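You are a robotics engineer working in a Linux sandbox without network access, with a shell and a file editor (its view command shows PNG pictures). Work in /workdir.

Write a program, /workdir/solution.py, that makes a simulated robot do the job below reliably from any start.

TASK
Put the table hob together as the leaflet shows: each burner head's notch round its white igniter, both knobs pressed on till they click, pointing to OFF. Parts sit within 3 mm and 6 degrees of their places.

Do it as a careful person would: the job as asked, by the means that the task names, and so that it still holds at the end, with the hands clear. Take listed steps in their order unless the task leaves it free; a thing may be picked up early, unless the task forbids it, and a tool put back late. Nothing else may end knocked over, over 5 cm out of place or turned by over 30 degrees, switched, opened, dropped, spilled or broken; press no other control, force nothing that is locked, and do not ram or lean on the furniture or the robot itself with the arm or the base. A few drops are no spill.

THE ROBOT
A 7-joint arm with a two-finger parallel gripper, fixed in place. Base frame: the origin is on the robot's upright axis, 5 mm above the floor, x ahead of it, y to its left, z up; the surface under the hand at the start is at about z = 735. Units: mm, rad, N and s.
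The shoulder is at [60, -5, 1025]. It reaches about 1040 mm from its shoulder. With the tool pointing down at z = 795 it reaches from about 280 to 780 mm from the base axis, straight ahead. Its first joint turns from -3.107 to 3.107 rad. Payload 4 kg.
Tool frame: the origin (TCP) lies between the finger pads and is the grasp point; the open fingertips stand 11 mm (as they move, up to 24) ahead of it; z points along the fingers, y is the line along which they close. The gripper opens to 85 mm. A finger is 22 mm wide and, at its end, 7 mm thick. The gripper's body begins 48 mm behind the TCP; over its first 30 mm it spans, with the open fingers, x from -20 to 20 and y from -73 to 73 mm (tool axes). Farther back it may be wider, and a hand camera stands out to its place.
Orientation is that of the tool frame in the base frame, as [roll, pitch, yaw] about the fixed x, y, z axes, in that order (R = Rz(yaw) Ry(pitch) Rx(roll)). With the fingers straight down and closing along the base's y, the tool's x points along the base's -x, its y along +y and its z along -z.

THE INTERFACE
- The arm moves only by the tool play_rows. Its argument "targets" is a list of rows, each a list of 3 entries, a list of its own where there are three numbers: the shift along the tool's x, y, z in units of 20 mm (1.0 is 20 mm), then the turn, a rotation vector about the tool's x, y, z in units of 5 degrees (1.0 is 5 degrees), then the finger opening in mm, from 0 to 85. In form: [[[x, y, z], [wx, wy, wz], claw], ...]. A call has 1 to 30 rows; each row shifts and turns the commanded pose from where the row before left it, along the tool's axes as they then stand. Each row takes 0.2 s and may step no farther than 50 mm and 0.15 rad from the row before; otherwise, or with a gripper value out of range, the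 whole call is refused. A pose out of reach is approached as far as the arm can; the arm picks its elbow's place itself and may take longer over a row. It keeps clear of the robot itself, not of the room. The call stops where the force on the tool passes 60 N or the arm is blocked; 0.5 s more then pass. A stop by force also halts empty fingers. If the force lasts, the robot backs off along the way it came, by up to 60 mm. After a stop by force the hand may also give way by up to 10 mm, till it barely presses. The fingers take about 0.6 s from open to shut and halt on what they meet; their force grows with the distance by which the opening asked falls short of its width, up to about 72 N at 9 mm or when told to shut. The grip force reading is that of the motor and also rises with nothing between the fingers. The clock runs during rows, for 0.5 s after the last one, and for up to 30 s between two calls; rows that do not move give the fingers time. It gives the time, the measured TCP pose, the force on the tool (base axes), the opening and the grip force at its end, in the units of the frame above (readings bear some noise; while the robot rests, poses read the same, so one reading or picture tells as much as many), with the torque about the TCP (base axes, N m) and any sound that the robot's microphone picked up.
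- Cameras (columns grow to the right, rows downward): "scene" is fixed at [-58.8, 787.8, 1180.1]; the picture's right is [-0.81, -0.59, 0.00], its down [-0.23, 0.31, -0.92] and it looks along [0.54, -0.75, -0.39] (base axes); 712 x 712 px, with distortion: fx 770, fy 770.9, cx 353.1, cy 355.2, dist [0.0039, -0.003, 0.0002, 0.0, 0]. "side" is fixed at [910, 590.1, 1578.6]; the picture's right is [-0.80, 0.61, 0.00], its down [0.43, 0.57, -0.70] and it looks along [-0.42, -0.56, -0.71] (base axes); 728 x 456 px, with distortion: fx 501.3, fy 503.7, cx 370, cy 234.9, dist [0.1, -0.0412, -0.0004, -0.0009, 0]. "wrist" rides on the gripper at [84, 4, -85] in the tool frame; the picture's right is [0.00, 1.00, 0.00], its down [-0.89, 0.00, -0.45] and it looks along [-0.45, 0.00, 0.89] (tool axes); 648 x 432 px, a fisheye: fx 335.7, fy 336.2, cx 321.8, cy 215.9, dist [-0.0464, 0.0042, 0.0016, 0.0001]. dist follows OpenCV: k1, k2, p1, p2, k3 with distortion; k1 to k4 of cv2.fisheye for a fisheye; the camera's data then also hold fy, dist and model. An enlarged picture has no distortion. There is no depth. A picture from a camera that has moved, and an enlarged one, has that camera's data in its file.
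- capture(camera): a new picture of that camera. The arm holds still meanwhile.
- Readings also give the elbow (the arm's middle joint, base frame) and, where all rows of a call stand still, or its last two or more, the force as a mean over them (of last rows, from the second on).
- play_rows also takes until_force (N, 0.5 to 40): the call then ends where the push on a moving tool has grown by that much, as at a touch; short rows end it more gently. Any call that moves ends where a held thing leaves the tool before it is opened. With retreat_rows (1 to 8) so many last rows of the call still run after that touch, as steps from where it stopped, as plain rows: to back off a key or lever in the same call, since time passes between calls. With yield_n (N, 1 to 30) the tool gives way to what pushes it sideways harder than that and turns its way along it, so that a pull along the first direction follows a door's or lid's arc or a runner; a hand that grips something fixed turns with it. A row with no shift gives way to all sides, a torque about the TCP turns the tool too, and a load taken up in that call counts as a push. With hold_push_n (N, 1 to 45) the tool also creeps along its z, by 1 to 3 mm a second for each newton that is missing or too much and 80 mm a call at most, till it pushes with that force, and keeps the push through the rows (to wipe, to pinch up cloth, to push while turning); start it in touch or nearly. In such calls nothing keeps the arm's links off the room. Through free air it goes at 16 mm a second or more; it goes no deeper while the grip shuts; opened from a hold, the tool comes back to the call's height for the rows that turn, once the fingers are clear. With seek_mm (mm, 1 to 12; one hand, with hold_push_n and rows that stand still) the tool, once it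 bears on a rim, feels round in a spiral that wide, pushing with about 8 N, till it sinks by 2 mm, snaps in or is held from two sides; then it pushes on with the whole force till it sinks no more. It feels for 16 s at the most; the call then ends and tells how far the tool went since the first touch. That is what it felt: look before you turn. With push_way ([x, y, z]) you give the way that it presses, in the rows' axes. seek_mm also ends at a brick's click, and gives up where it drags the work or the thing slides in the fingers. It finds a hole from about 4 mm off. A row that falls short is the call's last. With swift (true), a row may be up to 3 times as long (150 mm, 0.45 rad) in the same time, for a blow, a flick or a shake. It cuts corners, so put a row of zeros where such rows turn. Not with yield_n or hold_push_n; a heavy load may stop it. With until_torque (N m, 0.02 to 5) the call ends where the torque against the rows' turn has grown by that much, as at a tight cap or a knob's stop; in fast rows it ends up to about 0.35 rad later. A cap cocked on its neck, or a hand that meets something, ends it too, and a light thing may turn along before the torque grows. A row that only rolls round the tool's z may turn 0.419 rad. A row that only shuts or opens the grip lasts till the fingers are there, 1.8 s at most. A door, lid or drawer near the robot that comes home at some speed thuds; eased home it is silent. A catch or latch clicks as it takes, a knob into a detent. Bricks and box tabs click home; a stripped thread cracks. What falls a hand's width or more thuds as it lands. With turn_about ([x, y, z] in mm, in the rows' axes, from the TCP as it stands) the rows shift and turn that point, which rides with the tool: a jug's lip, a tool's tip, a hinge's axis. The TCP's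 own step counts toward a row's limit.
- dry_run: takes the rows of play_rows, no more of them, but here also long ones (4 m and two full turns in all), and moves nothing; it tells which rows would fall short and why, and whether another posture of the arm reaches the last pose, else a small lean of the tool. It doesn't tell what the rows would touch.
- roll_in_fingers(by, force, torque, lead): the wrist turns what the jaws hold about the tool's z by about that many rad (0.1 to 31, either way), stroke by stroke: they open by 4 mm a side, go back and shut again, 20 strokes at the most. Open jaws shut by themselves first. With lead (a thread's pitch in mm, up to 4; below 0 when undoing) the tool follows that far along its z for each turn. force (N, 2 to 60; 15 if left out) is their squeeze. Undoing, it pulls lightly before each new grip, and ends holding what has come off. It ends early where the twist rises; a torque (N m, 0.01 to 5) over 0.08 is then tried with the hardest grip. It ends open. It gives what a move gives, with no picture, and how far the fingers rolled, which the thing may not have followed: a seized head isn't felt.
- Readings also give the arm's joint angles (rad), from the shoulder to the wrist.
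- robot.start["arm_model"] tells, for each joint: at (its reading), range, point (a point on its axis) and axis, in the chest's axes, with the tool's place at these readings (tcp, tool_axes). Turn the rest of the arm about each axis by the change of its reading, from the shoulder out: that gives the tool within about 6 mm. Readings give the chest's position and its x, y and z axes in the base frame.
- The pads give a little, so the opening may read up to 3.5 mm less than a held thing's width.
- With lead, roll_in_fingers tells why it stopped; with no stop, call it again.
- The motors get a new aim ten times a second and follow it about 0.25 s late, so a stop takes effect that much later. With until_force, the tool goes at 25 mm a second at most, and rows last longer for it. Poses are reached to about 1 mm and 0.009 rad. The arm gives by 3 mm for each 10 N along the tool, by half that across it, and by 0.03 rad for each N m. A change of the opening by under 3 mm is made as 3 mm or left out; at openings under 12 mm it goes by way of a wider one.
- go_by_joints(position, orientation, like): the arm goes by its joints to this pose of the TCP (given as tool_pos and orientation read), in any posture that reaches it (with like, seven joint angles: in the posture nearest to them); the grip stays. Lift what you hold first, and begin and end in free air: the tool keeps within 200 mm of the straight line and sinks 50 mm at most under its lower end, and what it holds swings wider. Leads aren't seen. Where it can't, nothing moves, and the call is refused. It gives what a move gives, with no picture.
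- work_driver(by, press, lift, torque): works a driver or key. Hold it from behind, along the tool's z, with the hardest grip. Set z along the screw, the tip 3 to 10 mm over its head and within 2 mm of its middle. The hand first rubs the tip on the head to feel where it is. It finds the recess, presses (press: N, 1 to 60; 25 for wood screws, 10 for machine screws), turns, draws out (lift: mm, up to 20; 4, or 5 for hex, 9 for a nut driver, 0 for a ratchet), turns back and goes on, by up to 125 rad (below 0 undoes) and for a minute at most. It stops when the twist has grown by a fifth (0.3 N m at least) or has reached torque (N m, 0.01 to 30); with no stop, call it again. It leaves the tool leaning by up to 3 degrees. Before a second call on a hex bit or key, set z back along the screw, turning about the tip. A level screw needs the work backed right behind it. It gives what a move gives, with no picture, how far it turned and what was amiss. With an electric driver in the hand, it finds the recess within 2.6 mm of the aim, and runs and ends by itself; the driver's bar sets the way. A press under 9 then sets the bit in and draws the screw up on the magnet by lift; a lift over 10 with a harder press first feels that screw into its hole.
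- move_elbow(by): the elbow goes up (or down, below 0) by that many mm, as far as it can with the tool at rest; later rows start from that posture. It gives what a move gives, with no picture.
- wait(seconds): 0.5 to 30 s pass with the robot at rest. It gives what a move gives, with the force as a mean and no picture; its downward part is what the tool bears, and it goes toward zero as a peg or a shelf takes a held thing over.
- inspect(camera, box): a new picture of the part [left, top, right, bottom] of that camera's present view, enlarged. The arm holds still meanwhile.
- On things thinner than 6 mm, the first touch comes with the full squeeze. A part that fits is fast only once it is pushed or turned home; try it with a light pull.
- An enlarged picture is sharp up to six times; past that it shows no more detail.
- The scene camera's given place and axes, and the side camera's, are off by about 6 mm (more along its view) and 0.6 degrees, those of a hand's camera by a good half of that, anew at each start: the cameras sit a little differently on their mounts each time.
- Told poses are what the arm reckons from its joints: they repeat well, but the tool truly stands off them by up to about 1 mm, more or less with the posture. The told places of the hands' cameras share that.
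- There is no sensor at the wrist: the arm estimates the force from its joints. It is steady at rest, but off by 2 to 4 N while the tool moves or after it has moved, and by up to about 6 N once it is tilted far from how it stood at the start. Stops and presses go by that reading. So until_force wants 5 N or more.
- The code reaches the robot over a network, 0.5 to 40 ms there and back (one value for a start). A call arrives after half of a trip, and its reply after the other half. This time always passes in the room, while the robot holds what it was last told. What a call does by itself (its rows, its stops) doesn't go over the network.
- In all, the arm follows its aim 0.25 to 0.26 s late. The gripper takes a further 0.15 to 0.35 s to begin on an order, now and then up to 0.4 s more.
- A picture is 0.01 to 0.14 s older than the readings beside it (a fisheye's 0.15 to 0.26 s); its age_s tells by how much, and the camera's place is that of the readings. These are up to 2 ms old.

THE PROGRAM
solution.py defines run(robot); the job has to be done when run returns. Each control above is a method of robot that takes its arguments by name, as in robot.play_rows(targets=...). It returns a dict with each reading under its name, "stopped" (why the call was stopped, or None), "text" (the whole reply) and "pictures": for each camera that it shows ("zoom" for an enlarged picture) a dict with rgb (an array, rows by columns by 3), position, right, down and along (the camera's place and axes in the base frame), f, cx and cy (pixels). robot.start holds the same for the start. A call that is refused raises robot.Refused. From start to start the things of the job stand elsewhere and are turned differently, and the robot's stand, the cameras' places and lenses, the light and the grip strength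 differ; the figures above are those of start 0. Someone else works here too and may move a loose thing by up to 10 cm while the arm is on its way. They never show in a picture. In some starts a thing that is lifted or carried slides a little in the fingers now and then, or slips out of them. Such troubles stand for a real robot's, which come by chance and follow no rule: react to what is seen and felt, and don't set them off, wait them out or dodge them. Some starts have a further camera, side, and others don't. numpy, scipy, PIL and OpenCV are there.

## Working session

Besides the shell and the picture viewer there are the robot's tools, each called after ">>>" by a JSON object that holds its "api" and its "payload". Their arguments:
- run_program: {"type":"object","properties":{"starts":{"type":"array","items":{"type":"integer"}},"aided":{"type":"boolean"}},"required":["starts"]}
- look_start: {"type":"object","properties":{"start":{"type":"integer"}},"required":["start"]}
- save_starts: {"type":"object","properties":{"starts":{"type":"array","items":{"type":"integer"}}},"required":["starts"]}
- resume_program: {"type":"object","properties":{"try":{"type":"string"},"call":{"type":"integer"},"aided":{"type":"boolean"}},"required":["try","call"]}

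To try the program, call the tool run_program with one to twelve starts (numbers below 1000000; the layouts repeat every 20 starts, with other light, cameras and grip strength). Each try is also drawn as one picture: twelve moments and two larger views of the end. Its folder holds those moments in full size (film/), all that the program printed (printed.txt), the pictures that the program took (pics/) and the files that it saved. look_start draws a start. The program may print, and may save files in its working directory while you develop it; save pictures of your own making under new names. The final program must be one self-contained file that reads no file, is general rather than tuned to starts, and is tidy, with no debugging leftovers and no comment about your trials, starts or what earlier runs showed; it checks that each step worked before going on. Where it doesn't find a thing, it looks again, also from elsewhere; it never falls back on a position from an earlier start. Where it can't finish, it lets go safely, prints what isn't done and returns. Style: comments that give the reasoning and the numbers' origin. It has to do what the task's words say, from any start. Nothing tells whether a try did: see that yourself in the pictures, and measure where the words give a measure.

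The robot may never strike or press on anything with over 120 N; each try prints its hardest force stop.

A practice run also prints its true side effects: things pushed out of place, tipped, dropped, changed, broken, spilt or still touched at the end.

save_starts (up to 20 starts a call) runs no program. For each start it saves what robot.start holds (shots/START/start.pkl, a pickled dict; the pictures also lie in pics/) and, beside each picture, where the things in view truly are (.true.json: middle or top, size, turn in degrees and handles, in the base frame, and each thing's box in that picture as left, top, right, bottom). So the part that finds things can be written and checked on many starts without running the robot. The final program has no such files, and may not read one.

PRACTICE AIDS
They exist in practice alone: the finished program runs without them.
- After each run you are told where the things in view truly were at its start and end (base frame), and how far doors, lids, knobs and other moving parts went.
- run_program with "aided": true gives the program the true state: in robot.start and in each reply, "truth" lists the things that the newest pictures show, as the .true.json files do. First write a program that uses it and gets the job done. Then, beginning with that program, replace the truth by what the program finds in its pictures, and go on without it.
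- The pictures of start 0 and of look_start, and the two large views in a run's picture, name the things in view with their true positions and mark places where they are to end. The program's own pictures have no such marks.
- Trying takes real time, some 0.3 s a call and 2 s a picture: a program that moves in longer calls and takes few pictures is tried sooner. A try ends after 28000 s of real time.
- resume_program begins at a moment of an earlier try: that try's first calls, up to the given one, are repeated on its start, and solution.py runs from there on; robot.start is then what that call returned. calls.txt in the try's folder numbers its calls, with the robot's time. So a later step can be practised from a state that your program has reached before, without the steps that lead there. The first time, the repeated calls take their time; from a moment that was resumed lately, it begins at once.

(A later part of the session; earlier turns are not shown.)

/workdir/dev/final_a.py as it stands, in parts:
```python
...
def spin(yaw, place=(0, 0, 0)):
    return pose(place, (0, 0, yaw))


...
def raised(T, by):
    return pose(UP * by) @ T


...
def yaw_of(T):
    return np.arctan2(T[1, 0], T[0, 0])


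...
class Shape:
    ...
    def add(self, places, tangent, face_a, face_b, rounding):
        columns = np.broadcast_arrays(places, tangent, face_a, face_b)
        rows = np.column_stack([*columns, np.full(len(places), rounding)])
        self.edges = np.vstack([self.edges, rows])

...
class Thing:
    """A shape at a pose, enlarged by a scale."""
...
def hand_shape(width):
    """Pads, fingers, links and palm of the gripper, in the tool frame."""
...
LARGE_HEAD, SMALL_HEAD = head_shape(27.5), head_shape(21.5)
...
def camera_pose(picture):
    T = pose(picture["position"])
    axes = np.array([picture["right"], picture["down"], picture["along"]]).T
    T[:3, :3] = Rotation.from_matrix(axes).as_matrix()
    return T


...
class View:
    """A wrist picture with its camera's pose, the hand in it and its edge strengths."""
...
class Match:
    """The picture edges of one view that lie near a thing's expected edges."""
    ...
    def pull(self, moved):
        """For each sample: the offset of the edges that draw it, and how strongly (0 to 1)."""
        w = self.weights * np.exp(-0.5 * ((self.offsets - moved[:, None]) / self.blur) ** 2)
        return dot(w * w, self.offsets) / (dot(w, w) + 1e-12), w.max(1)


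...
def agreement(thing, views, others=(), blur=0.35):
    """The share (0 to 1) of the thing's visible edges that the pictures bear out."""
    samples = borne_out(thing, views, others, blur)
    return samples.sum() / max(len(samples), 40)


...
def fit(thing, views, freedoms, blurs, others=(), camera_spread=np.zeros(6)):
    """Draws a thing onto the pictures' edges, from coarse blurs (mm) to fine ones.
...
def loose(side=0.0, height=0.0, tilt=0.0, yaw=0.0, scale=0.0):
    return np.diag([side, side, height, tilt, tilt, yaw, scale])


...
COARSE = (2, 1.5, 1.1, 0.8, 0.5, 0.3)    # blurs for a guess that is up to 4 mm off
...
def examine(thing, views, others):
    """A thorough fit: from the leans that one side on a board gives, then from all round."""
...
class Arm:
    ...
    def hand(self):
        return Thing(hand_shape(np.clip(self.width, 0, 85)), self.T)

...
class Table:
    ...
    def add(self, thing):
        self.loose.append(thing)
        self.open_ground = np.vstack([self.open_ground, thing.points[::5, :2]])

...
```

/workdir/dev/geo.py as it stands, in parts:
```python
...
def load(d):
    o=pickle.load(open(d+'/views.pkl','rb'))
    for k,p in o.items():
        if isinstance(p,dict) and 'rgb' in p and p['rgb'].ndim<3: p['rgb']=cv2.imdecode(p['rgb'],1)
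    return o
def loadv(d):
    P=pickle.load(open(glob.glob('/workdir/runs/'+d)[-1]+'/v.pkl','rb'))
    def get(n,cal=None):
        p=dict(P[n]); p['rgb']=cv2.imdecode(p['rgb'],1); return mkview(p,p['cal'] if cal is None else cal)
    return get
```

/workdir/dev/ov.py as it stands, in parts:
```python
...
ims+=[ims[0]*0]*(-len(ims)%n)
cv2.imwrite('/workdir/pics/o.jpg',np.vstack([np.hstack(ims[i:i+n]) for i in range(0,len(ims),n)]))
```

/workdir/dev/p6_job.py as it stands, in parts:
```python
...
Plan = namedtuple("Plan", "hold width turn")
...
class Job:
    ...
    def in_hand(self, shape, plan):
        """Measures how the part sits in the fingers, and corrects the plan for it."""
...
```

```bash
cd /workdir/runs/021_start80; awk '/== small burner head/,/== large burner cap/' log.txt | cut -c1-230; echo ......; awk '/== right knob/,0' log.txt | cut -c1-260 | head -90
```

```text
== small burner head call 194 t=327
  see[locate] ov31 v48 a=0.74 small burner head [ 731.9 -308.4  745.8] y-117 t0.3 | err [-1.1 -1.4 -1.2] y-117.0 t0
  add small burner head [ 731.9 -308.4  745.8] y-117 t0.3 | err [-1.1 -1.4 -1.2] y-117.0 t0
  plan w41 pitch 11 roll -2.3 -1.5 strain 0.5 0.1 crowd 4.2 3.4
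    #202 play_rows {} z=914.4 F=[-0.6, 0.0, 1.3] w=55.1 g=0.1  
    #204 play_rows twist [0.01, 1.018, 1.241, 1.178, -0.934, 1.522, -1.775] [577.9, -276.0, 909.9]
    #206 play_rows {'until_force': 15} z=796.0 F=[-0.1, -1.4, 1.9] w=55.1 g=0.0  
  see[approach] ov32 v48 a=0.72 small burner head [ 731.7 -308.4  746.9] y-117 t0.5 | err [-1.3 -1.4 -0.1] y-117.0 t0
  see[approach] ov33 v49 a=0.78 small burner head [ 731.8 -308.4  746.9] y-117 t0.5 | err [-1.2 -1.4 -0.1] y-117.0 t0
    #209 play_rows {'until_force': 15} z=788.2 F=[0.6, 0.0, 3.5] w=55.1 g=0.1  
    #211 play_rows {'until_force': 15} z=788.3 F=[0.2, -0.3, 3.3] w=55.1 g=0.0  
    #213 play_rows {'until_force': 10} z=762.0 F=[-1.3, -0.5, 4.3] w=55.1 g=0.0  
    #215 play_rows {'until_force': 10} z=763.1 F=[-0.2, -1.1, 2.9] w=55.1 g=0.0  
    #217 play_rows {'until_force': 10} z=762.5 F=[-1.5, -0.1, 2.2] w=55.1 g=0.1  
    #219 play_rows {} z=762.8 F=[-1.3, -0.4, 2.3] w=40.8 g=24.2  
  see[in_hand] ov34 v50 a=0.83 small burner head [ 731.8 -308.5  771.4] y-117 t0.3 | err [-0.2 -1.5 -0.6] y-117.0 t0
  slid(part frame) [-0.3  0.7 -0.5  0.2  0.3 -0.2]
  see[in_hand] ov35 v51 a=0.80 small burner head [489.4 -98.4 866.1] y-74 t0.3 | err [-0.6 -0.4 -0.9] y-75.0 t0
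  slid(part frame) [-0.1 -0.1 -0.1  0.  -0.1 -0.1]
  see[follow_hob] ov36 v53 a=0.59 table hob [467.1 -21.  798.9] y-74 t0.1 | err [16.1  3.  25.9] y-74.0 t0
  hob moved True [ 0.5 -0.3  0.   0.  -0.   0. ]
  goal shift [-0.1  0. ]
    #232 play_rows {'until_force': 15} z=847.7 F=[-1.3, 0.1, 3.3] w=40.8 g=24.5  
  see[in_hand] ov37 v54 a=0.76 small burner head [489.6 -99.1 831.2] y-75 t0.1 | err [-0.4 -1.1 -0.8] y-75.0 t0
  slid(part frame) [ 0.4 -0.4  0.1 -0.   0.1 -0.1]
    #237 play_rows {'until_force': 9} z=824.1 F=[-0.9, 0.5, 1.9] w=40.8 g=24.5  
  lowered [ 0.4 -0.4  0.2  0.1 -0.1 -0.2]
    #239 play_rows {} z=823.3 F=[-0.3, 0.0, 1.7] w=54.7 g=0.0  
  see[mark_fitted] ov38 v55 a=0.76 small burner head [488.6 -99.5 807.6] y-74 t0.1 | err [-0.4 -0.5 -0.4] y-75.0 t0
  see[mark_fitted] ov39 v55 a=0.76 small burner head [488.6 -99.5 807.6] y-74 t0.2 | err [-0.4 -0.5 -0.4] y-75.0 t0
  see[follow_hob] ov40 v55 a=0.82 table hob [467.1 -21.  798.9] y-74 t0.1 | err [16.1  3.  25.9] y-74.0 t0
  hob moved True [ 0.1  0.   0.   0.  -0.   0. ]
  seated True small burner head [ 0.3 -0.4 -0.2 -0.  -0.  -0.1]
    #245 play_rows twist [0.749, 0.185, 0.972, 1.59, -0.143, 1.452, 0.147] [429.2, -19.0, 1088.7]
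    #247 go_by_joints twist [-0.021, -0.086, 0.058, 1.822, 0.01, 1.201, -0.01] [396.3, -28.1, 1088.7]
== large burner cap call 247 t=398
......
== right knob call 637 t=914
  see[locate] ov101 v127 a=0.86 hob knob [ 366.5 -292.3  754.6] y54 t0.4 | err [-0.5 -0.3 -0.4] y54.0 t0
  add hob knob [ 366.5 -292.3  754.6] y54 t0.4 | err [-0.5 -0.3 -0.4] y54.0 t0
  plan w11 pitch 0 roll 0.1 -2.6 strain 0.0 1.5 crowd 0.0 0.0
    #647 play_rows {'until_force': 15} z=806.5 F=[0.1, -2.2, 3.5] w=25.2 g=0.1  
  see[approach] ov102 v127 a=0.84 hob knob [ 366.5 -292.2  754. ] y54 t0.2 | err [-0.5 -0.2 -1. ] y54.0 t0
  see[approach] ov103 v128 a=0.85 hob knob [ 366.6 -292.2  754. ] y54 t0.2 | err [-0.4 -0.2 -1. ] y54.0 t0
    #650 play_rows {'until_force': 15} z=797.1 F=[0.0, -1.4, 3.1] w=25.2 g=0.1  
    #652 play_rows {'until_force': 10} z=780.6 F=[0.1, -1.3, 4.0] w=25.2 g=0.0  
    #654 play_rows {} z=782.3 F=[-0.8, -2.0, 3.5] w=11.2 g=3.7 stopped in row 1: the force on the tool passed its limit at 60 N (the readings are from after the stop); the commanded pose is now the measured one {'stops so far': '1, the hardest at 60 N', 'stopp
      TEXT []
    #655 wait {'seconds': 0.9} z=781.0 F=[-0.4, -2.7, 2.6] w=13.6 g=0.0  {'stops so far': '1, the hardest at 60 N'}
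!! right knob: the grip is 13.6 mm wide, not 11.1
    #656 play_rows {} z=781.0 F=[-0.3, -2.7, 2.5] w=27.5 g=0.0  {'stops so far': '1, the hardest at 60 N'}
    #657 play_rows {} z=841.9 F=[0.0, -1.5, 0.9] w=27.5 g=0.1  {'stops so far': '1, the hardest at 60 N'}
    #658 play_rows {} z=908.4 F=[1.2, -2.2, 1.5] w=27.5 g=0.0  {'stops so far': '1, the hardest at 60 N'}
    #659 play_rows {} z=910.7 F=[-0.1, -1.6, 1.7] w=27.5 g=0.1  {'stops so far': '1, the hardest at 60 N'}
    #660 play_rows {} z=1014.5 F=[-0.1, -0.9, 3.3] w=27.5 g=0.0  {'stops so far': '1, the hardest at 60 N'}
    #661 play_rows {} z=1013.6 F=[-0.4, -0.8, 3.2] w=27.5 g=0.0  {'stops so far': '1, the hardest at 60 N'}
    #662 wait {'seconds': 0.9} z=1013.5 F=[-0.4, -0.7, 3.1] w=27.5 g=0.0  {'stops so far': '1, the hardest at 60 N'}
  see[follow_hob] ov104 v129 a=0.68 table hob [467.6 -20.3 798.9] y-74 t0.1 | err [16.6  3.7 25.9] y-74.0 t0
  hob moved True [-0.6  0.7 -0.   0.  -0.   0. ]
  HUNT v130 call 663 t=949 [ 366.6 -291.8  781. ]
    #664 play_rows {} z=1013.3 F=[0.3, -0.8, 1.9] w=27.5 g=0.0  {'stops so far': '1, the hardest at 60 N'}
    #665 play_rows {} z=992.2 F=[0.8, -0.7, 3.2] w=27.5 g=0.0  {'stops so far': '1, the hardest at 60 N'}
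    #666 play_rows {} z=993.3 F=[-0.6, -2.1, 2.1] w=27.5 g=0.1  {'stops so far': '1, the hardest at 60 N'}
    #667 wait {'seconds': 0.9} z=993.1 F=[-0.5, -2.1, 2.1] w=27.5 g=0.0  {'stops so far': '1, the hardest at 60 N'}
    #669 play_rows {} z=993.3 F=[-1.5, -0.5, 3.3] w=27.5 g=0.1  {'stops so far': '1, the hardest at 60 N'}
    #670 play_rows {} z=1006.6 F=[1.6, -1.2, 1.7] w=27.5 g=0.0  {'stops so far': '1, the hardest at 60 N'}
    #671 play_rows {} z=1007.6 F=[0.6, -2.2, 2.7] w=27.5 g=0.0  {'stops so far': '1, the hardest at 60 N'}
    #672 wait {'seconds': 0.9} z=1007.2 F=[1.0, -1.4, 3.0] w=27.5 g=0.1  {'stops so far': '1, the hardest at 60 N'}
    #674 play_rows {} z=1007.0 F=[-2.1, -2.1, 2.8] w=27.5 g=0.0  {'stops so far': '1, the hardest at 60 N'}
    #675 play_rows {} z=1002.2 F=[0.6, -0.2, 1.9] w=27.5 g=0.0  {'stops so far': '1, the hardest at 60 N'}
    #676 play_rows {} z=1003.6 F=[1.5, -1.4, 0.4] w=27.5 g=0.0  {'stops so far': '1, the hardest at 60 N'}
    #677 wait {'seconds': 0.9} z=1003.2 F=[1.1, -0.9, 1.0] w=27.5 g=0.1  {'stops so far': '1, the hardest at 60 N'}
    #679 play_rows {} z=1003.5 F=[-0.6, -1.1, 0.5] w=27.5 g=0.0  {'stops so far': '1, the hardest at 60 N'}
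    #680 play_rows {} z=1001.5 F=[1.2, -0.8, 1.0] w=27.5 g=0.0  {'stops so far': '1, the hardest at 60 N'}
    #681 play_rows {} z=1003.2 F=[0.5, 0.4, 1.4] w=27.5 g=0.0  {'stops so far': '1, the hardest at 60 N'}
    #682 wait {'seconds': 0.9} z=1003.3 F=[0.0, 0.8, 1.7] w=27.5 g=0.1  {'stops so far': '1, the hardest at 60 N'}
  STRAY hob knob [ 366.5 -292.5  755.1] y55 t0.6 | err [-0.5 -1.5  0.1] y54.0 t0 TRUE [([359.0, -12.0, 803.0], 0), ([367.0, -291.0, 755.0], 0)]
    #684 play_rows {} z=1004.0 F=[-0.9, -1.9, 0.2] w=27.5 g=0.0  {'stops so far': '1, the hardest at 60 N'}
    #685 play_rows {} z=913.9 F=[0.8, -1.2, 1.4] w=27.5 g=0.0  {'stops so far': '1, the hardest at 60 N'}
    #686 play_rows {} z=914.8 F=[1.9, -3.0, 1.3] w=27.5 g=0.0  {'stops so far': '1, the hardest at 60 N'}
    #687 wait {'seconds': 0.9} z=914.8 F=[2.1, -2.6, 1.4] w=27.5 g=0.0  {'stops so far': '1, the hardest at 60 N'}
    #689 play_rows {} z=915.5 F=[0.0, -0.3, 1.5] w=27.5 g=0.0  {'stops so far': '1, the hardest at 60 N'}
    #690 play_rows {} z=940.2 F=[0.6, -0.8, 0.9] w=27.5 g=0.1  {'stops so far': '1, the hardest at 60 N'}
    #691 play_rows {} z=940.9 F=[-0.5, -2.0, 1.4] w=27.5 g=0.0  {'stops so far': '1, the hardest at 60 N'}
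    #692 wait {'seconds': 0.9} z=940.8 F=[-0.3, -1.4, 0.8] w=27.5 g=0.1  {'stops so far': '1, the hardest at 60 N'}
    #694 play_rows {} z=940.7 F=[-0.3, -1.0, 1.6] w=27.5 g=0.1  {'stops so far': '1, the hardest at 60 N'}
    #695 play_rows {} z=938.2 F=[-0.3, -1.1, 1.2] w=27.5 g=0.1  {'stops so far': '1, the hardest at 60 N'}
    #696 play_rows {} z=937.0 F=[0.8, -1.3, 1.4] w=27.5 g=0.2  {'stops so far': '1, the hardest at 60 N'}
    #697 wait {'seconds': 0.9} z=937.2 F=[0.9, -1.3, 1.3] w=27.5 g=0.0  {'stops so far': '1, the hardest at 60 N'}
    #699 play_rows {} z=937.5 F=[1.5, -0.7, 2.8] w=27.5 g=0.1  {'stops so far': '1, the hardest at 60 N'}
    #700 play_rows {} z=938.0 F=[-2.2, -3.0, 1.5] w=27.5 g=0.1  {'stops so far': '1, the hardest at 60 N'}
    #701 play_rows {} z=938.0 F=[2.1, -1.8, 2.3] w=27.5 g=0.2  {'stops so far': '1, the hardest at 60 N'}
    #702 wait {'seconds': 0.9} z=938.3 F=[2.0, -1.3, 2.1] w=27.5 g=0.0  {'stops so far': '1, the hardest at 60 N'}
  see[hunt] ov105 v137 a=0.83 hob knob [ 366.5 -292.3  755.2] y54 t0.3 | err [-0.5 -1.3  0.2] y54.0 t0
  FOUND hob knob [ 366.5 -292.3  755.2] y54 t0.3 | err [-0.5 -1.3  0.2] y54.0 t0 hobxyz [ 254.8 -185.   -36.3]
  add hob knob [ 366.5 -292.3  755.2] y54 t0.3 | err [-0.5 -1.3  0.2] y54.0 t0
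== right knob call 703 t=1025
    #704 play_rows {} z=938.4 F=[0.1, -2.3, 1.3] w=27.5 g=0.0  {'stops so far': '1, the hardest at 60 N'}
    #705 play_rows {} z=919.0 F=[0.5, -1.5, 2.6] w=27.5 g=0.1  {'stops so far': '1, the hardest at 60 N'}
    #706 play_rows {} z=919.5 F=[1.9, -0.9, 3.2] w=27.5 g=0.0  {'stops so far': '1, the hardest at 60 N'}
    #707 wait {'seconds': 0.9} z=919.7 F=[1.7, -0.6, 2.9] w=27.5 g=0.0  {'stops so far': '1, the hardest at 60 N'}
  see[locate] ov106 v139 a=0.87 hob knob [ 366.6 -291.8  754.1] y55 t0.2 | err [-0.4 -0.8 -0.9] y54.0 t0
  add hob knob [ 366.6 -291.8  754.1] y55 t0.2 | err [-0.4 -0.8 -0.9] y54.0 t0
  plan w11 pitch 0 roll 0.1 -2.6 strain 0.0 1.5 crowd 2.5 0.0
    #710 play_rows {} z=919.8 F=[1.7, -0.5, 2.9] w=24.8 g=0.0  {'stops so far': '1, the hardest at 60 N'}
    #711 play_rows {} z=909.5 F=[-1.9, -0.3, 1.2] w=24.8 g=0.1  {'stops so far': '1, the hardest at 60 N'}
    #712 play_rows {'until_force': 15} z=804.5 F=[1.0, -0.5, 1.8] w=24.5 g=0.1  {'stops so far': '1, the hardest at 60 N'}
    #713 wait {'seconds': 0.9} z=805.0 F=[1.0, -0.5, 1.9] w=24.5 g=0.1  {'stops so far': '1, the hardest at 60 N'}
  see[approach] ov107 v139 a=0.89 hob knob [ 366.6 -291.8  754.1] y55 t0.2 | err [-0.4 -0.8 -0.9] y54.0 t0
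  see[approach] ov108 v140 a=0.83 hob knob [ 366.6 -292.   754.1] y55 t0.2 | err [-0.4 -1.  -0.9] y54.0 t0
    #715 play_rows {'until_force': 15} z=797.0 F=[-1.0, -1.8, 2.4] w=24.5 g=0.1  {'stops so far': '1, the hardest at 60 N'}
    #716 wait {'seconds': 0.9} z=797.3 F=[-1.0, -1.7, 2.3] w=24.5 g=0.2  {'stops so far': '1, the hardest at 60 N'}
    #717 play_rows {'until_force': 10} z=781.2 F=[0.1, 0.0, 2.3] w=24.5 g=0.0  {'stops so far': '1, the hardest at 60 N'}
    #718 wait {'seconds': 0.9} z=781.2 F=[0.1, 0.0, 2.3] w=24.5 g=0.0  {'stops so far': '1, the hardest at 60 N'}
    #719 play_rows {'until_force': 10} z=781.1 F=[0.3, -0.5, 1.9] w=24.8 g=0.2  {'stops so far': '1, the hardest at 60 N'}
    #720 wait {'seconds': 0.9} z=781.0 F=[0.4, -0.5, 1.9] w=24.8 g=0.0  {'stops so far': '1, the hardest at 60 N'}
    #721 play_rows {} z=781.4 F=[0.2, -1.4, 2.7] w=11.2 g=27.6  {'stops so far': '1, the hardest at 60 N'}
    #722 wait {'seconds': 0.9} z=781.4 F=[0.3, -1.4, 2.7] w=11.2 g=27.6  {'stops so far': '1, the hardest at 60 N'}
    #723 play_rows {} z=806.3 F=[1.2, -1.9, 1.4] w=11.2 g=27.7  {'stops so far': '1, the hardest at 60 N'}
    #724 wait {'seconds': 0.9} z=806.0 F=[1.0, -2.3, 1.2] w=11.2 g=27.2  {'stops so far': '1, the hardest at 60 N'}
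  see[in_hand] ov109 v141 a=0.89 hob knob [ 366.9 -291.4  779.2] y55 t0.4 | err [-0.1 -0.4 -0.8] y55.0 t0
  slid(part frame) [ 0.2 -0.3  0.1 -0.2 -0.   0. ]
    #726 play_rows {} z=898.0 F=[1.2, -1.7, 0.1] w=11.2 g=27.4  {'stops so far': '1, the hardest at 60 N'}
    #727 play_rows {} z=896.8 F=[-0.2, -2.2, 0.9] w=11.2 g=28.0  {'stops so far': '1, the hardest at 60 N'}
    #728 play_rows {} z=899.1 F=[-1.4, -2.1, 1.5] w=11.2 g=27.2  {'stops so far': '1, the hardest at 60 N'}
    #729 play_rows {'until_force': 15} z=886.3 F=[1.2, -2.0, 2.4] w=11.2 g=28.2  {'stops so far': '1, the hardest at 60 N'}
    #730 wait {'seconds': 0.9} z=886.7 F=[1.2, -2.0, 2.5] w=11.2 g=27.8  {'stops so far': '1, the hardest at 60 N'}
```

```bash
cd /workdir/runs/021_start89; awk '/== left pan/,/== left knob/' log.txt | cut -c1-230; cd ../021_start80; grep -n "stopped in" log.txt | grep -v TEXT | grep -v "touch\|grown" | cut -c1-300
```

```text
== left pan support call 334 t=546
  add pan support [385.  544.5 766.1] y9 t4.8 | err [ 0.  -0.5  0.1] y-171.0 t5
  plan w8 pitch 11 roll -0.2 -1.1 strain 0.0 0.1 crowd 0.0 0.7
    #343 play_rows {} z=915.2 F=[1.8, -0.4, 0.9] w=21.4 g=0.1  
    #345 play_rows {'until_force': 15} z=837.9 F=[2.2, -0.4, 0.6] w=21.1 g=0.0  
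  see[approach] ov67 v80 a=0.67 pan support [384.9 544.6 766. ] y9 t4.9 | err [-0.1 -0.4 -0. ] y-171.0 t5
  see[approach] ov68 v81 a=0.70 pan support [384.9 544.6 766. ] y9 t4.9 | err [-0.1 -0.4 -0. ] y-171.0 t5
    #348 play_rows {'until_force': 15} z=829.3 F=[1.5, -0.3, 1.4] w=21.1 g=0.1  
    #350 play_rows {'until_force': 10} z=809.7 F=[2.1, 0.2, 1.7] w=21.1 g=0.1  
    #352 play_rows {'until_force': 10} z=809.0 F=[0.9, -0.7, 1.2] w=21.1 g=0.1  
    #354 play_rows {} z=808.9 F=[1.2, 1.0, 1.2] w=8.6 g=87.8  
  see[in_hand] ov69 v82 a=0.75 pan support [385.  544.8 790.3] y10 t5.0 | err [ 0.  -0.2 -0.7] y-170.0 t5
  slid(part frame) [ 0.2  0.2  0.  -0.2  0.  -0. ]
    #363 play_rows {'until_force': 15} z=919.6 F=[0.3, 0.2, -2.4] w=8.6 g=87.7  
  see[in_hand] ov70 v83 a=0.69 pan support [516.2 195.8 879.2] y-62 t0.3 | err [-0.8 -1.2 -0.8] y118.0 t0
  slid(part frame) [-0.1 -0.6 -0.  -0.   0.1 -0.2]
  see[follow_hob] ov71 v85 a=0.77 table hob [559.5 115.6 802.5] y-62 t0.1 | err [15.5  7.6 29.5] y-62.0 t0
  hob moved True [ 0.2 -0.2  0.   0.  -0.   0. ]
  goal shift [0.1 0.2]
    #368 play_rows {'until_force': 15} z=883.2 F=[0.7, -0.6, -1.1] w=8.6 g=87.5  
  see[in_hand] ov72 v86 a=0.60 pan support [517.  195.7 844. ] y-62 t0.9 | err [-1.  -1.3 -1. ] y118.0 t0
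  slid(part frame) [ 0.  -0.2  0.3  0.5  0.6 -0.1]
    off [-0.5 -0.4  0.2 -0.1  0.1 -0.2] 
    #379 play_rows {'until_force': 9} z=860.3 F=[1.6, 0.2, 0.2] w=8.6 g=87.6  
  lowered [ 0.   0.1 -0.5  0.5  0.  -0.1]
    #381 play_rows {} z=858.9 F=[-0.1, -0.1, 1.0] w=22.2 g=0.2  
  see[mark_fitted] ov73 v87 a=0.59 pan support [518.5 197.2 820.4] y-62 t0.1 | err [-0.5 -0.8 -0.6] y118.0 t0
  see[mark_fitted] ov74 v87 a=0.60 pan support [518.5 197.  820.5] y-62 t0.3 | err [-0.5 -1.  -0.5] y118.0 t0
  see[follow_hob] ov75 v87 a=0.82 table hob [559.4 115.7 802.5] y-62 t0.1 | err [15.4  7.7 29.5] y-62.0 t0
  hob moved True [-0.1 -0.   0.   0.  -0.   0. ]
  seated True left pan support [-0.1  2.   0.3  0.  -0.  -0. ]
== right pan support call 384 t=606
  add pan support [ 820.3 -206.3  768.1] y1 t0.3 | err [-0.7 -0.3 -0.9] y-179.0 t0
  plan w8 pitch 17 roll -0.7 1.7 strain 0.0 0.1 crowd 0.0 0.0
    #393 play_rows {'until_force': 15} z=836.5 F=[-0.4, 0.5, 3.0] w=22.2 g=0.1  
  see[approach] ov76 v89 a=0.59 pan support [ 820.3 -206.1  768.1] y1 t0.2 | err [-0.7 -0.1 -0.9] y-179.0 t0
  see[approach] ov77 v90 a=0.62 pan support [ 820.4 -206.4  768.1] y1 t0.2 | err [-0.6 -0.4 -0.9] y-179.0 t0
    #396 play_rows {'until_force': 15} z=828.9 F=[-0.2, -0.3, 2.0] w=22.2 g=0.1  
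    #398 play_rows {'until_force': 10} z=808.2 F=[0.1, 0.9, 2.2] w=22.2 g=0.1  
    #400 play_rows {} z=808.9 F=[-0.2, 0.2, 3.3] w=8.6 g=87.8  
  see[in_hand] ov78 v91 a=0.73 pan support [ 819.7 -206.7  792.7] y1 t0.4 | err [-0.3 -0.7 -0.3] y-179.0 t0
  slid(part frame) [ 0.   0.2 -0.   0.1 -0.2 -0.1]
    #409 play_rows {'until_force': 15} z=919.4 F=[2.3, -1.3, -4.2] w=8.6 g=87.7  
  see[in_hand] ov79 v92 a=0.69 pan support [601.7  35.4 878.9] y118 t0.3 | err [-1.3 -0.6 -1.1] y-62.0 t0
  slid(part frame) [ 0.5  0.  -0.  -0.  -0.3 -0.2]
  see[follow_hob] ov80 v94 a=0.65 table hob [559.  116.4 802.5] y-62 t0.1 | err [15.   8.4 29.5] y-62.0 t0
  hob moved True [-0.9  0.   0.   0.  -0.   0. ]
  goal shift [ 0.2 -0.1]
    #414 play_rows {'until_force': 15} z=884.1 F=[0.6, -0.6, -3.6] w=8.6 g=87.4  
  see[in_hand] ov81 v95 a=0.65 pan support [602.5  36.6 843.8] y118 t0.2 | err [-0.5 -0.4 -1.2] y-62.0 t0
  slid(part frame) [-0.1  0.  -0.1  0.   0.  -0. ]
    off [ 0.7  0.1 -0.4 -0.   0.   0. ] 
    #425 play_rows {'until_force': 9} z=860.8 F=[1.4, -0.3, -0.9] w=8.6 g=88.0  
  lowered [-0.5  0.1  0.2  0.2  0.1  0.1]
    #427 play_rows {} z=859.6 F=[0.9, 0.1, 1.3] w=22.2 g=0.0  
  see[mark_fitted] ov82 v96 a=0.56 pan support [601.2  36.  819.8] y-62 t0.1 | err [-1.8  0.  -1.2] y-62.0 t0
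  see[mark_fitted] ov83 v96 a=0.54 pan support [601.1  36.  819.8] y-62 t0.0 | err [-1.9  0.  -1.2] y-62.0 t0
  see[follow_hob] ov84 v96 a=0.72 table hob [559.1 116.4 802.5] y-62 t0.1 | err [15.1  8.4 29.5] y-62.0 t0
  hob moved True [ 0.   0.1  0.   0.  -0.   0. ]
  seated True right pan support [-0.3 -0.6 -0.3  0.  -0.   0.1]
== left knob call 430 t=667
200:    #324 play_rows {} z=789.6 F=[-0.6, -1.7, 1.6] w=33.3 g=0.1 stopped in row 5: the held thing left the tool; the commanded pose is now the measured one {'stopped in row 5': 'the held thing left the tool; the commanded pose is now the measured one'}
202:!! small burner cap: the arm was stopped (stopped in row 5: the held thing left the tool; the commanded pose is now the measured one)
225:    #397 play_rows {} z=863.6 F=[-0.9, -0.7, 1.9] w=34.0 g=0.0 stopped in row 1: the held thing left the tool; the commanded pose is now the measured one {'stopped in row 1': 'the held thing left the tool; the commanded pose is now the measured one'}
227:!! small burner cap: the arm was stopped (stopped in row 1: the held thing left the tool; the commanded pose is now the measured one)
354:    #630 play_rows {'until_force': 9} z=830.5 F=[0.9, -1.8, 2.0] w=11.2 g=25.9 stopped in row 8: the force on the tool changed by as much as was asked; the commanded pose now lies on the row's line, as far along as the tool got {'stopped in row 8': "the force on the tool changed by as much as wa
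374:    #654 play_rows {} z=782.3 F=[-0.8, -2.0, 3.5] w=11.2 g=3.7 stopped in row 1: the force on the tool passed its limit at 60 N (the readings are from after the stop); the commanded pose is now the measured one {'stops so far': '1, the hardest at 60 N', 'stopped in row 1': 'the force on the tool
466:    #739 play_rows {'until_force': 9} z=830.6 F=[0.3, -1.4, 3.2] w=11.2 g=27.8 stopped in row 8: the force on the tool changed by as much as was asked; the commanded pose now lies on the row's line, as far along as the tool got {'stops so far': '1, the hardest at 60 N', 'stopped in row 8': "the 
```

```bash
cd /workdir/dev; cat t25.py | head -50; cat /workdir/runs/020_start80/pics/274_*.json; ls /workdir/runs/020_start80/pics | grep png | tr '\n' ' ' | cut -c1-1800
```

```text
import re,sys
from geo import *
from p6_job import *
vec=lambda l,k=0:np.array(re.findall(r'\[([-\d. ]+)\]',l)[k].split(),float)
def replay(d):
    g=loadv(d); Ls=open('/workdir/runs/'+d+'/log.txt').read().split('\n')
    l=[l for l in Ls if 'see[follow_hob' in l][0]; V=[g(n) for n in range(1,16)]
    hob=find_hob(g(0,V[-1].picture['cal'] if 0 else g(20).picture['cal']),vec(l)[2]-11.3); cal=g(20).picture['cal']; V=[g(n,cal) for n in range(1,16)]
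    hob=fit(Thing(FITTINGS,hob.T,hob.scale),V,loose(5,5,.003,.02,.03),(3,)+COARSE+(.2,)); hob=Thing(HOB,hob.T,hob.scale); sc=hob.scale
    t=Table(hob); ref=hob.T.copy(); out=[]; last=None; review=False
    for i,l in enumerate(Ls):
        if l[:2]=='==': seat=[s for s in SEATS if s.name in l][0]
        if 'see[in_hand' in l: held=Thing(seat.shape,spin(np.radians(float(re.search(r'\] y(-?\d+)',l)[1])),vec(l)-UP*seat.shape.height*sc/2),sc)
        if 'see[follow_hob' in l and 'goal shift' in Ls[i+2]:
            n=int(re.search(r' v(\d+) ',l)[1]); W=[g(n-1),g(n)]
            s=fit(t.landmarks(),W,loose(3),COARSE,[held]); a=agreement(s,W,[held]); s2=fit(s,W[1:],loose(.7),FINE,[held])
            t.fitted={k:p.at(s2.T@inv(t.hob.T)@p.T) for k,p in t.fitted.items()}; t.hob=t.hob.at(s2.T)
            row=[vec(l)[:2]-hob.middle[:2],(s.T-ref)[:2,3],(s2.T-ref)[:2,3],a]
        if 'see[mark_fitted' in l: n=int(re.search(r' v(\d+) ',l)[1])
        if 'seated True' in l:
            st=[s for s in SEATS if s.name in l][0]; rev=st in t.fitted; old=t.fitted.pop(st,None); v=g(n)
            ideal=Thing(st.shape,t.seat_pose(st),sc)
            p=fit(ideal,[v],loose(2,1,0,.05*bool(st.shape.period)),COARSE,t.others())
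            p0=fit(ideal,[v],loose(2,0,0,.05*bool(st.shape.period)),COARSE,t.others())
            h=fit(t.landmarks(),[v],loose(1),COARSE,[p]); e1=(inv(ideal.T)@p.T)[:2,3]; e2=(h.to_own(p.place)-st.place)[:2]*sc; e3=(h.to_own(p0.place)-st.place)[:2]*sc
            t.fitted[st]=old or p.at(t.hob.T@inv(h.T)@p.T)
            out.append((SEATS.index(st)+4*rev,*row,vec(l)[:2],e1,e2,e3,agreement(h,[v],[p])))
    return out
if __name__=='__main__':
    R={}
    for d in sys.argv[2:]: R[d]=replay(d)
    pickle.dump(R,open(f'/tmp/rp{sys.argv[1]}.pkl','wb'))
{"position": [643.7, -342.4, 857.9], "right": [-0.2905, 0.9518, 0.0979], "down": [0.7604, 0.1676, 0.6274], "along": [0.5809, 0.2567, -0.7725], "f": 985.3, "cx": 385.9, "cy": 152.4, "age_s": 0.239}000_scene.png 000_side.png 000_wrist.png 004_wrist.png 007_zoom.png 008_zoom.png 009_zoom.png 013_zoom.png 014_zoom.png 015_zoom.png 019_zoom.png 020_zoom.png 021_zoom.png 025_zoom.png 026_zoom.png 027_zoom.png 030_zoom.png 031_zoom.png 033_zoom.png 039_zoom.png 042_zoom.png 049_zoom.png 052_zoom.png 059_zoom.png 065_zoom.png 071_zoom.png 077_zoom.png 083_zoom.png 089_zoom.png 095_zoom.png 096_zoom.png 105_zoom.png 115_zoom.png 120_zoom.png 121_zoom.png 123_zoom.png 126_zoom.png 139_zoom.png 146_zoom.png 147_zoom.png 155_zoom.png 174_zoom.png 179_zoom.png 180_zoom.png 181_zoom.png 185_zoom.png 195_zoom.png 202_zoom.png 203_zoom.png 209_zoom.png 221_zoom.png 226_zoom.png 227_zoom.png 228_zoom.png 232_zoom.png 246_zoom.png 253_zoom.png 254_zoom.png 262_zoom.png 274_zoom.png 280_zoom.png 281_zoom.png 282_zoom.png 285_zoom.png 300_zoom.png 306_zoom.png 307_zoom.png 313_zoom.png 322_zoom.png 328_zoom.png 329_zoom.png 330_zoom.png 333_zoom.png 347_zoom.png 354_zoom.png 355_zoom.png 362_zoom.png 372_zoom.png 377_zoom.png 378_zoom.png 379_zoom.png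 382_zoom.png 390_zoom.png 397_zoom.png 398_zoom.png 405_zoom.png 421_zoom.png 428_zoom.png 429_zoom.png 430_zoom.png 433_zoom.png 448_zoom.png 453_zoom.png 454_zoom.png 459_zoom.png 475_zoom.png 482_zoom.png 483_zoom.png 484_zoom.png 487_zoom.png 502_zoom.png 507_zoom.png 508_zoom.png 515_zoom.png 525_zoom.png 531_zoom.png 532_zoom.png 533_zoom.png 536_zoom.png 548_zoom.png 559_zoom.png 560_zoom.png 565_zoom.png 575_zoom.png 581_zoom.png 582_zoom.png 583_zoom.png 586_zoom.png 600_zoom.png 606_zoom.png 607_zoom.png 608_zoom.png 609_zoom.png 611_zoom.png 
```

```bash
cd /workdir/dev; grep -n "def " geo.py; cat > t31.py <<'E'
import json
from geo import *
from p6_job import *
np.set_printoptions(suppress=True,precision=2,linewidth=200)
g=loadv('021_start80'); v=g(50); cal=v.picture['cal']; mount=inv(v.picture['tool'])@camera_pose(v.picture)
def pv(n,w):
    b=f'/workdir/runs/020_start80/pics/{n}_zoom'; p=json.load(open(b+'.json')); p['rgb']=cv2.imread(b+'.png')[:,:,::-1].copy()
    return View(p,camera_pose(p)@cal,Thing(hand_shape(w),camera_pose(p)@inv(mount)))
sc=0.925; ims=[]
def draw(v,th,txt):
    im=cv2.resize(v.picture['rgb'][:,:,::-1],(600,600),interpolation=cv2.INTER_AREA); k=600/np.array(v.tone.shape[1::-1]); m=Match(v,th,[],.35)
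    for p,q in zip(m.pixels,m.pull(np.zeros(len(m.own)))[1]): cv2.circle(im,tuple(int(a) for a in np.round(((p+.5)*k-.5)*8)),10,(0,255,0) if q>.4 else (0,0,255),-1,cv2.LINE_AA,3)
    cv2.putText(im,txt,(3,15),0,.6,(255,0,255),2); ims.append(im)
V=[pv(254,50),pv(262,55)]
p=examine(Thing(SMALL_HEAD,spin(np.radians(-117),(731.8,-308.4,734.9)),sc),V,[]); print(p.middle,np.degrees(yaw_of(p.T)))
v=pv(274,40.8); hold=inv(raised(p.T,25))@v.hand.T
class A: pass
j=Job.__new__(Job); j.scale=sc; j.arm=A(); j.table=A(); j.table.others=lambda:[]; j.arm.holds_something=lambda:True
plan=Plan(hold,41,0)
for n in (274,280,285):
    v=pv(n,40.8); j.arm.T=v.hand.T; j.arm.look=lambda *a:v
    b=Thing(SMALL_HEAD,v.hand.T@inv(plan.hold),sc); plan=j.in_hand(SMALL_HEAD,plan); t=Thing(SMALL_HEAD,v.hand.T@inv(plan.hold),sc)
    print(n,np.degrees(yaw_of(b.T)),agreement(b,[v]),'->',np.degrees(yaw_of(t.T)),agreement(t,[v]),t.middle); draw(v,t,str(n))
v=pv(300,55)
for y in (-84,-79,-74,-69):
    t=fit(Thing(SMALL_HEAD,spin(np.radians(y),(489,-99,795.6)),sc),[v],loose(2,1,0,.05),COARSE); print(y,np.degrees(yaw_of(t.T)),agreement(t,[v]),t.middle)
draw(v,t,'300')
cv2.imwrite('/workdir/pics/o.jpg',np.vstack([np.hstack(ims[:2]),np.hstack(ims[2:])]))
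E
export OMP_NUM_THREADS=1 OPENBLAS_NUM_THREADS=1; python3 t31.py; sed -n 297,360p /workdir/runs/020_start80/calls.txt | tr '\n' ';'
```

```text
5:def mkview(p,cal=np.eye(4)):
9:    def count(s,l):
13:def allpts(th,eye):
17:def gfit(model,P,sig,blurs):
20:    def M(P): FShape.i=0; return model(P)
44:def draw(v,things,size=480,others=()):
52:def sheet(ims,n,name):
55:def P6(P,n): return pose([P[n+a] for a in 'xyz'],[P[n+a] for a in 'uvw'])
56:def add6(P,sig,n,t,r):
60:def load(d):
65:def loadv(d):
67:    def get(n,cal=None):
[ 731.55 -308.3   746.78] -116.81156546367023
274 -116.81156546367023 0.7670989172932485 -> -116.87603881550938 0.8348336939022253 [ 732.64 -307.99  770.92]
280 -74.40930902303056 0.8039311781647965 -> -74.45736266939127 0.7990457280192577 [490.68 -98.1  865.77]
285 -74.46100480582935 0.7865344730637804 -> -74.4985859987452 0.7859919027023515 [489.36 -98.67 829.63]
-84 -79.24153035763595 0.7624527126519203 [489.79 -98.63 807.14]
-79 -78.7664898946697 0.7700150434574274 [489.8  -98.61 807.09]
-74 -78.36604443128356 0.7690081449441111 [489.79 -98.62 807.1 ]
-69 -68.8918598189989 0.7276358527559409 [489.79 -98.62 807.11]
297 526.5 s inspect;298 527.8 s play_rows;299 529.2 s wait;300 530.0 s play_rows;301 531.4 s wait;302 532.1 s play_rows;303 533.6 s wait;304 534.3 s play_rows;305 535.8 s wait;306 537.5 s play_rows;307 538.9 s wait;308 540.9 s play_rows;309 542.8 s play_rows;310 544.3 s wait;311 544.3 s inspect;312 545.3 s play_rows;313 546.1 s play_rows;314 548.8 s play_rows;315 550.1 s play_rows;316 551.5 s wait;317 551.6 s inspect;318 551.7 s inspect;319 558.2 s play_rows;320 559.4 s play_rows;321 561.4 s play_rows;322 562.2 s play_rows;323 567.5 s play_rows;324 569.0 s wait;325 569.0 s inspect;326 571.3 s play_rows;327 572.8 s wait;328 574.6 s play_rows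;329 576.1 s wait;330 577.6 s play_rows;331 579.1 s wait;332 580.6 s play_rows;333 582.0 s wait;334 582.1 s inspect;335 583.6 s play_rows;336 584.8 s play_rows;337 586.9 s play_rows;338 588.4 s wait;339 588.4 s inspect;340 588.8 s inspect;341 588.9 s inspect;342 591.2 s play_rows;343 592.7 s wait;344 592.7 s inspect;345 594.1 s play_rows;346 595.5 s wait;347 597.3 s play_rows;348 598.7 s wait;349 600.7 s play_rows;350 602.6 s play_rows;351 604.0 s wait;352 604.1 s inspect;353 605.1 s play_rows;354 605.9 s play_rows;355 608.4 s play_rows;356 609.7 s play_rows;357 611.1 s wait;358 611.2 s inspect;359 611.3 s inspect;360 616.6 s play_rows;
```

View /workdir/pics/o.jpg

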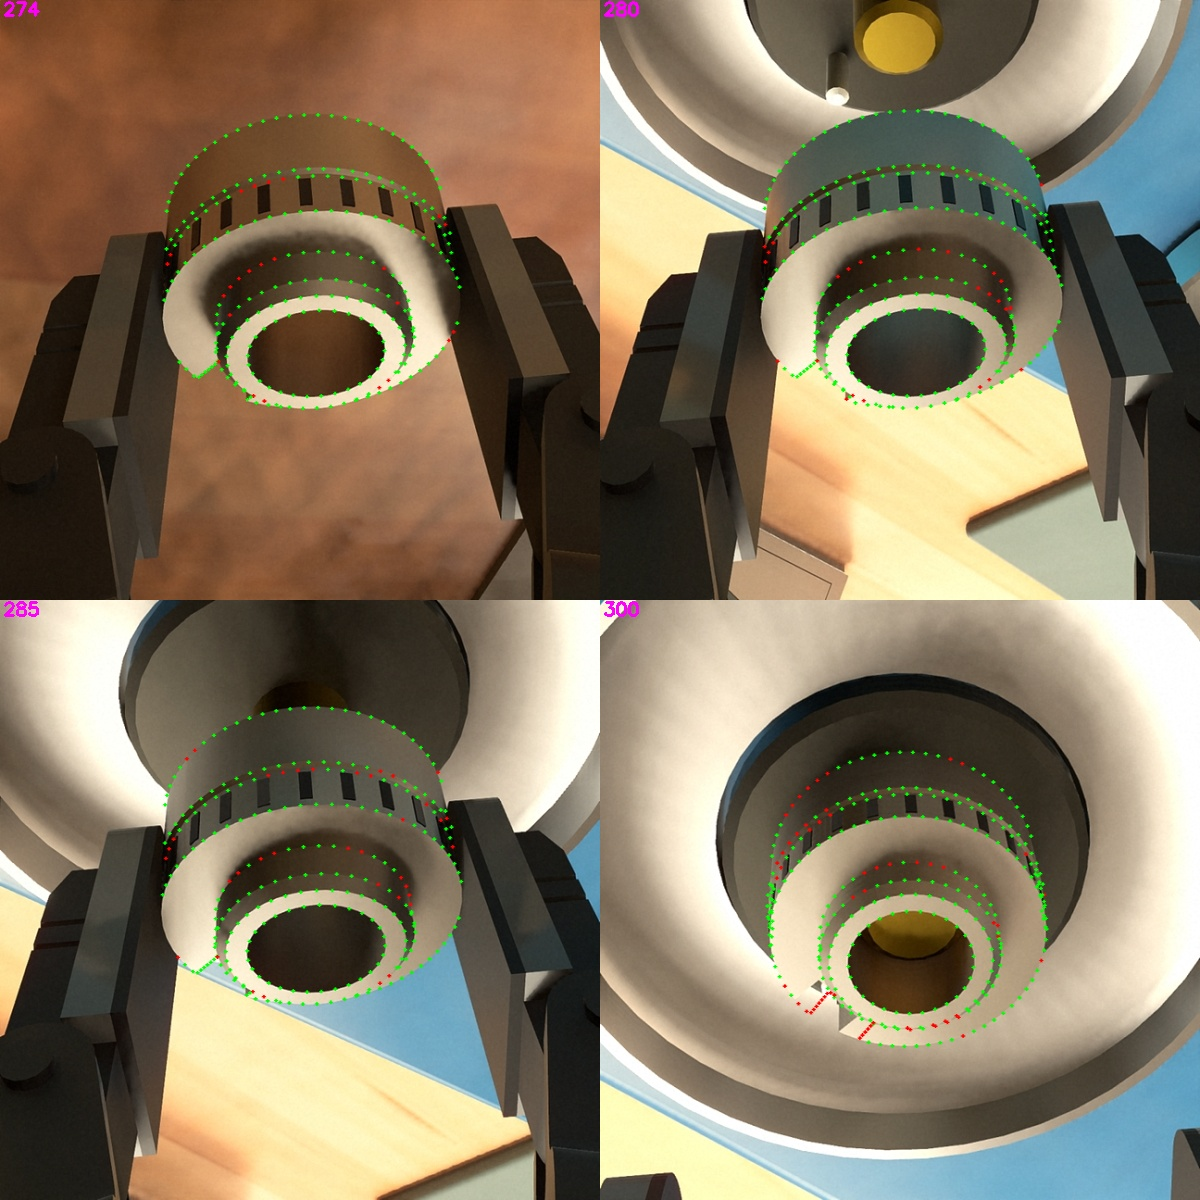

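```bash
cd /workdir/dev; cat > t32.py <<'E'
import re,glob,numpy as np,collections
np.set_printoptions(suppress=True,precision=1,linewidth=200)
vec=lambda l,k=0:np.array(re.findall(r'\[([-\d., ]+)\]',l)[k].replace(',',' ').split(),float)
D=collections.defaultdict(list); S=collections.defaultdict(list)
for d in sorted(glob.glob('/workdir/runs/01[789]_*')+glob.glob('/workdir/runs/021_*')):
    seen=set()
    for l in open(d+'/log.txt'):
        if l[:2]=='==': kind=l.split(' call')[0].split()[-1]; k=0
        if 'slid(' in l: k+=1; sl=vec(l); S[kind,min(k,3)].append((np.linalg.norm(sl[:3]),np.linalg.norm(sl[3:])))
        if 'seated True' in l:
            nm=l.split('True')[1].split('[')[0].strip(); v=vec(l); D[nm.split()[-1],nm in seen].append((np.linalg.norm(v[:3]),abs(v[5])))
            if 'pan' in nm and nm not in seen and np.linalg.norm(v[:2])>1.2: print(d[-11:],nm,v[:3],'last slid',sl)
            seen.add(nm)
for k,a in D.items(): a=np.array(a); print(k,len(a),'mm',np.median(a[:,0]).round(1),np.sort(a[:,0])[-6:],'deg',np.sort(a[:,1])[-6:])
for k,a in S.items(): a=np.array(a); print(k,len(a),'mm',np.percentile(a[:,0],[50,75,90]),'deg',np.percentile(a[:,1],[50,75,90]))
E
python3 t32.py
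```

```text
017_start41 right pan support [-1.3  1.8  0.1] last slid [ 0.2  0.1 -0.2  0.1 -0.1 -0. ]
018_start51 right pan support [ 0.5  1.2 -0.2] last slid [-0.4 -0.   0.1  0.   0.   0.1]
018_start53 right pan support [ 1.3  0.8 -0.2] last slid [ 0.1 -0.2 -0.2 -0.1 -0.   0.1]
018_start58 left pan support [-1.   0.7  0.4] last slid [ 0.1 -0.1  0.1 -0.1 -0.  -0.2]
019_start54 left pan support [ 0.2  1.5 -0. ] last slid [ 0.1 -0.1 -0.2 -0.1 -0.  -0.1]
019_start79 left pan support [-0.2  1.3  0.1] last slid [-0.2 -0.  -0.2 -0.1  0.1 -0. ]
019_start79 right pan support [ 0.3 -2.1  0.7] last slid [ 0.2 -0.1 -0.2  0.  -0.  -0. ]
021_start89 left pan support [-0.1  2.   0.3] last slid [ 0.  -0.2  0.3  0.5  0.6 -0.1]
('dish', False) 60 mm 0.9 [1.2 1.3 1.3 1.3 1.4 1.4] deg [0. 0. 0. 0. 0. 0.]
('head', False) 60 mm 0.6 [0.8 0.8 0.8 0.8 0.9 1.2] deg [0.5 0.6 0.6 0.6 0.7 0.7]
('cap', False) 60 mm 0.8 [1.2 1.2 1.2 1.3 1.3 1.4] deg [0. 0. 0. 0. 0. 0.]
('support', False) 60 mm 0.8 [1.3 1.5 1.5 2.  2.2 2.2] deg [0.4 0.5 0.5 0.5 0.6 0.7]
('knob', False) 58 mm 0.6 [0.8 0.9 0.9 0.9 1.  1.6] deg [0.4 0.5 0.5 0.9 0.9 1.9]
('support', True) 58 mm 0.8 [2.  2.  2.1 2.3 2.4 2.6] deg [0.4 0.4 0.4 0.5 0.5 0.6]
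('knob', True) 58 mm 0.4 [1.  1.2 1.3 1.4 1.4 1.6] deg [0.5 0.5 0.6 0.8 0.8 1. ]
('dish', 1) 61 mm [1.5 1.9 2.1] deg [0.5 0.7 0.9]
('dish', 2) 60 mm [0.4 0.6 0.7] deg [0.4 0.6 0.7]
('dish', 3) 60 mm [0.3 0.4 0.5] deg [0.2 0.2 0.3]
('head', 1) 63 mm [0.8 1.  1.1] deg [0.5 0.7 0.8]
('head', 2) 60 mm [0.4 0.6 0.7] deg [0.1 0.2 0.3]
('head', 3) 60 mm [0.4 0.4 0.6] deg [0.1 0.1 0.2]
('cap', 1) 63 mm [1.2 1.4 1.8] deg [0.4 0.7 0.9]
('cap', 2) 60 mm [0.4 0.5 0.6] deg [0.1 0.2 0.3]
('cap', 3) 60 mm [0.3 0.4 0.5] deg [0.1 0.1 0.1]
('support', 1) 60 mm [0.6 0.8 1.1] deg [0.3 0.4 0.5]
('support', 2) 60 mm [0.4 0.6 1.1] deg [0.2 0.3 0.7]
('support', 3) 60 mm [0.3 0.5 0.6] deg [0.1 0.1 0.2]
('knob', 1) 61 mm [0.6 0.9 1.1] deg [0.4 0.6 1. ]
('knob', 2) 60 mm [0.5 0.7 0.8] deg [0.2 0.4 0.5]
('knob', 3) 62 mm [0.4 0.5 0.7] deg [0.1 0.2 0.4]
```

```bash
cd /workdir/dev; cat seat.py | head -20; cat ed.py; cat drop.py; cat build.py; grep -n "within" p6_job.py p5_arm.py | grep -v "go(" | head -20
```

```text
import glob,re,sys,numpy as np,collections
np.set_printoptions(precision=1,suppress=True,linewidth=200)
D=collections.defaultdict(list)
num=lambda l:np.array(re.findall(r'-?\d+\.?\d*',l[l.rindex('['):]),float)
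for d in sorted(glob.glob('/workdir/runs/*/log.txt')):
    if d.split('/')[-2][:3]<sys.argv[1]: continue
    seen=set();g=None
    for l in open(d):
        if 'goal shift' in l: g=np.linalg.norm(num(l))
        if 'lowered' in l: lo=num(l)
        if 'seated True' in l:
            nm=l.split('True ')[1].split(' [')[0]; x=num(l)
            D[nm.split()[-1]+('2' if nm in seen else '')].append((np.linalg.norm(x[:2]),x[2],x[5],g,np.linalg.norm(lo[:2]),lo[2])); seen.add(nm)
for k,v in D.items():
    v=np.array(v); P=lambda a:np.percentile(a,[50,90,100]); print(k,len(v),'xy',P(v[:,0]),'z',P(abs(v[:,1])),'yaw',P(abs(v[:,2])),'goal',P(v[:,3]),'lowxy',P(v[:,4]),'lowz',P(-v[:,5]),'corr %.2f'%np.corrcoef(v[:,0],v[:,3])[0,1])
def sub(f,a,b):
    s=open(f).read(); assert s.count(a)==1,(f,a,s.count(a)); open(f,'w').write(s.replace(a,b))
def between(f,a,b,new):
    s=open(f).read(); i=s.index(a); j=s.index(b,i) if b else len(s); open(f,'w').write(s[:i]+new+s[j:])
#<<<


# ===== harness: drop parts, then let the job recover =====
_carry = Job.carry; _done = set()
def _dropcarry(self, plan, seat):
    arm, table = self.arm, self.table; i = SEATS.index(seat)
    rng = np.random.default_rng(int(abs(table.hob.place[0]) * 10) + i)
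    if i in _done or rng.random() < .2: return _carry(self, plan, seat)
    _done.add(i)
    arm.go(raised(arm.T, 25), 6)
    side = np.sign(seat.place[0]); r = seat.shape.radius
    x = side * (179 + rng.uniform(-0.2, 0.9) * r) if rng.random() < .45 else seat.place[0] + side * rng.uniform(3, 70)
    goal = table.hob.T @ spin(plan.turn, np.array([x, seat.place[1] + rng.uniform(-5, 5), 0]) * self.scale) @ plan.hold
    goal[2, 3] = self.load.height
    self.travel(goal); arm.rest(); self.release()
    raise Trouble(f"HARNESS {x:.0f}")
Job.carry = _dropcarry
import sys
out=open('/workdir/dev/head.py').read() if len(sys.argv)>1 and 'p6_job.py' in sys.argv else ''
for f in ['p0_math.py','p1_shape.py','p2_kit.py','p3_view.py','p4_find.py','p5_arm.py']+sys.argv[1:]:
    s=open('/workdir/dev/'+f).read()
    out+=s.split('#<<<\n')[-1]
open('/workdir/solution.py','w').write(out)
compile(out,'s','exec')
p6_job.py:20:        # No wall can stand within the hull of the robot and of the things that were seen.
p6_job.py:48:    def mark_fitted(self, seat, views, within):
p6_job.py:49:        """Whether the views show a part within that many mm of its seat; if so, it is noted."""
p6_job.py:63:        if shown and norm(error[:3, 3]) < within and abs(yaw_of(error)) < np.radians(5):
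p6_job.py:626:    def check(self, seat, within=2.4):
p6_job.py:633:        if table.mark_fitted(seat, [self.arm.look(middle, radius)], within):
p6_job.py:638:        return table.mark_fitted(seat, views, within)
p5_arm.py:113:        """A move through free air, corrected till the tool is within that many mm."""
p5_arm.py:115:            if self.off(goal) < within:
p5_arm.py:119:            if within < 1:
p5_arm.py:121:        if self.off(goal) > 4 * within:
```

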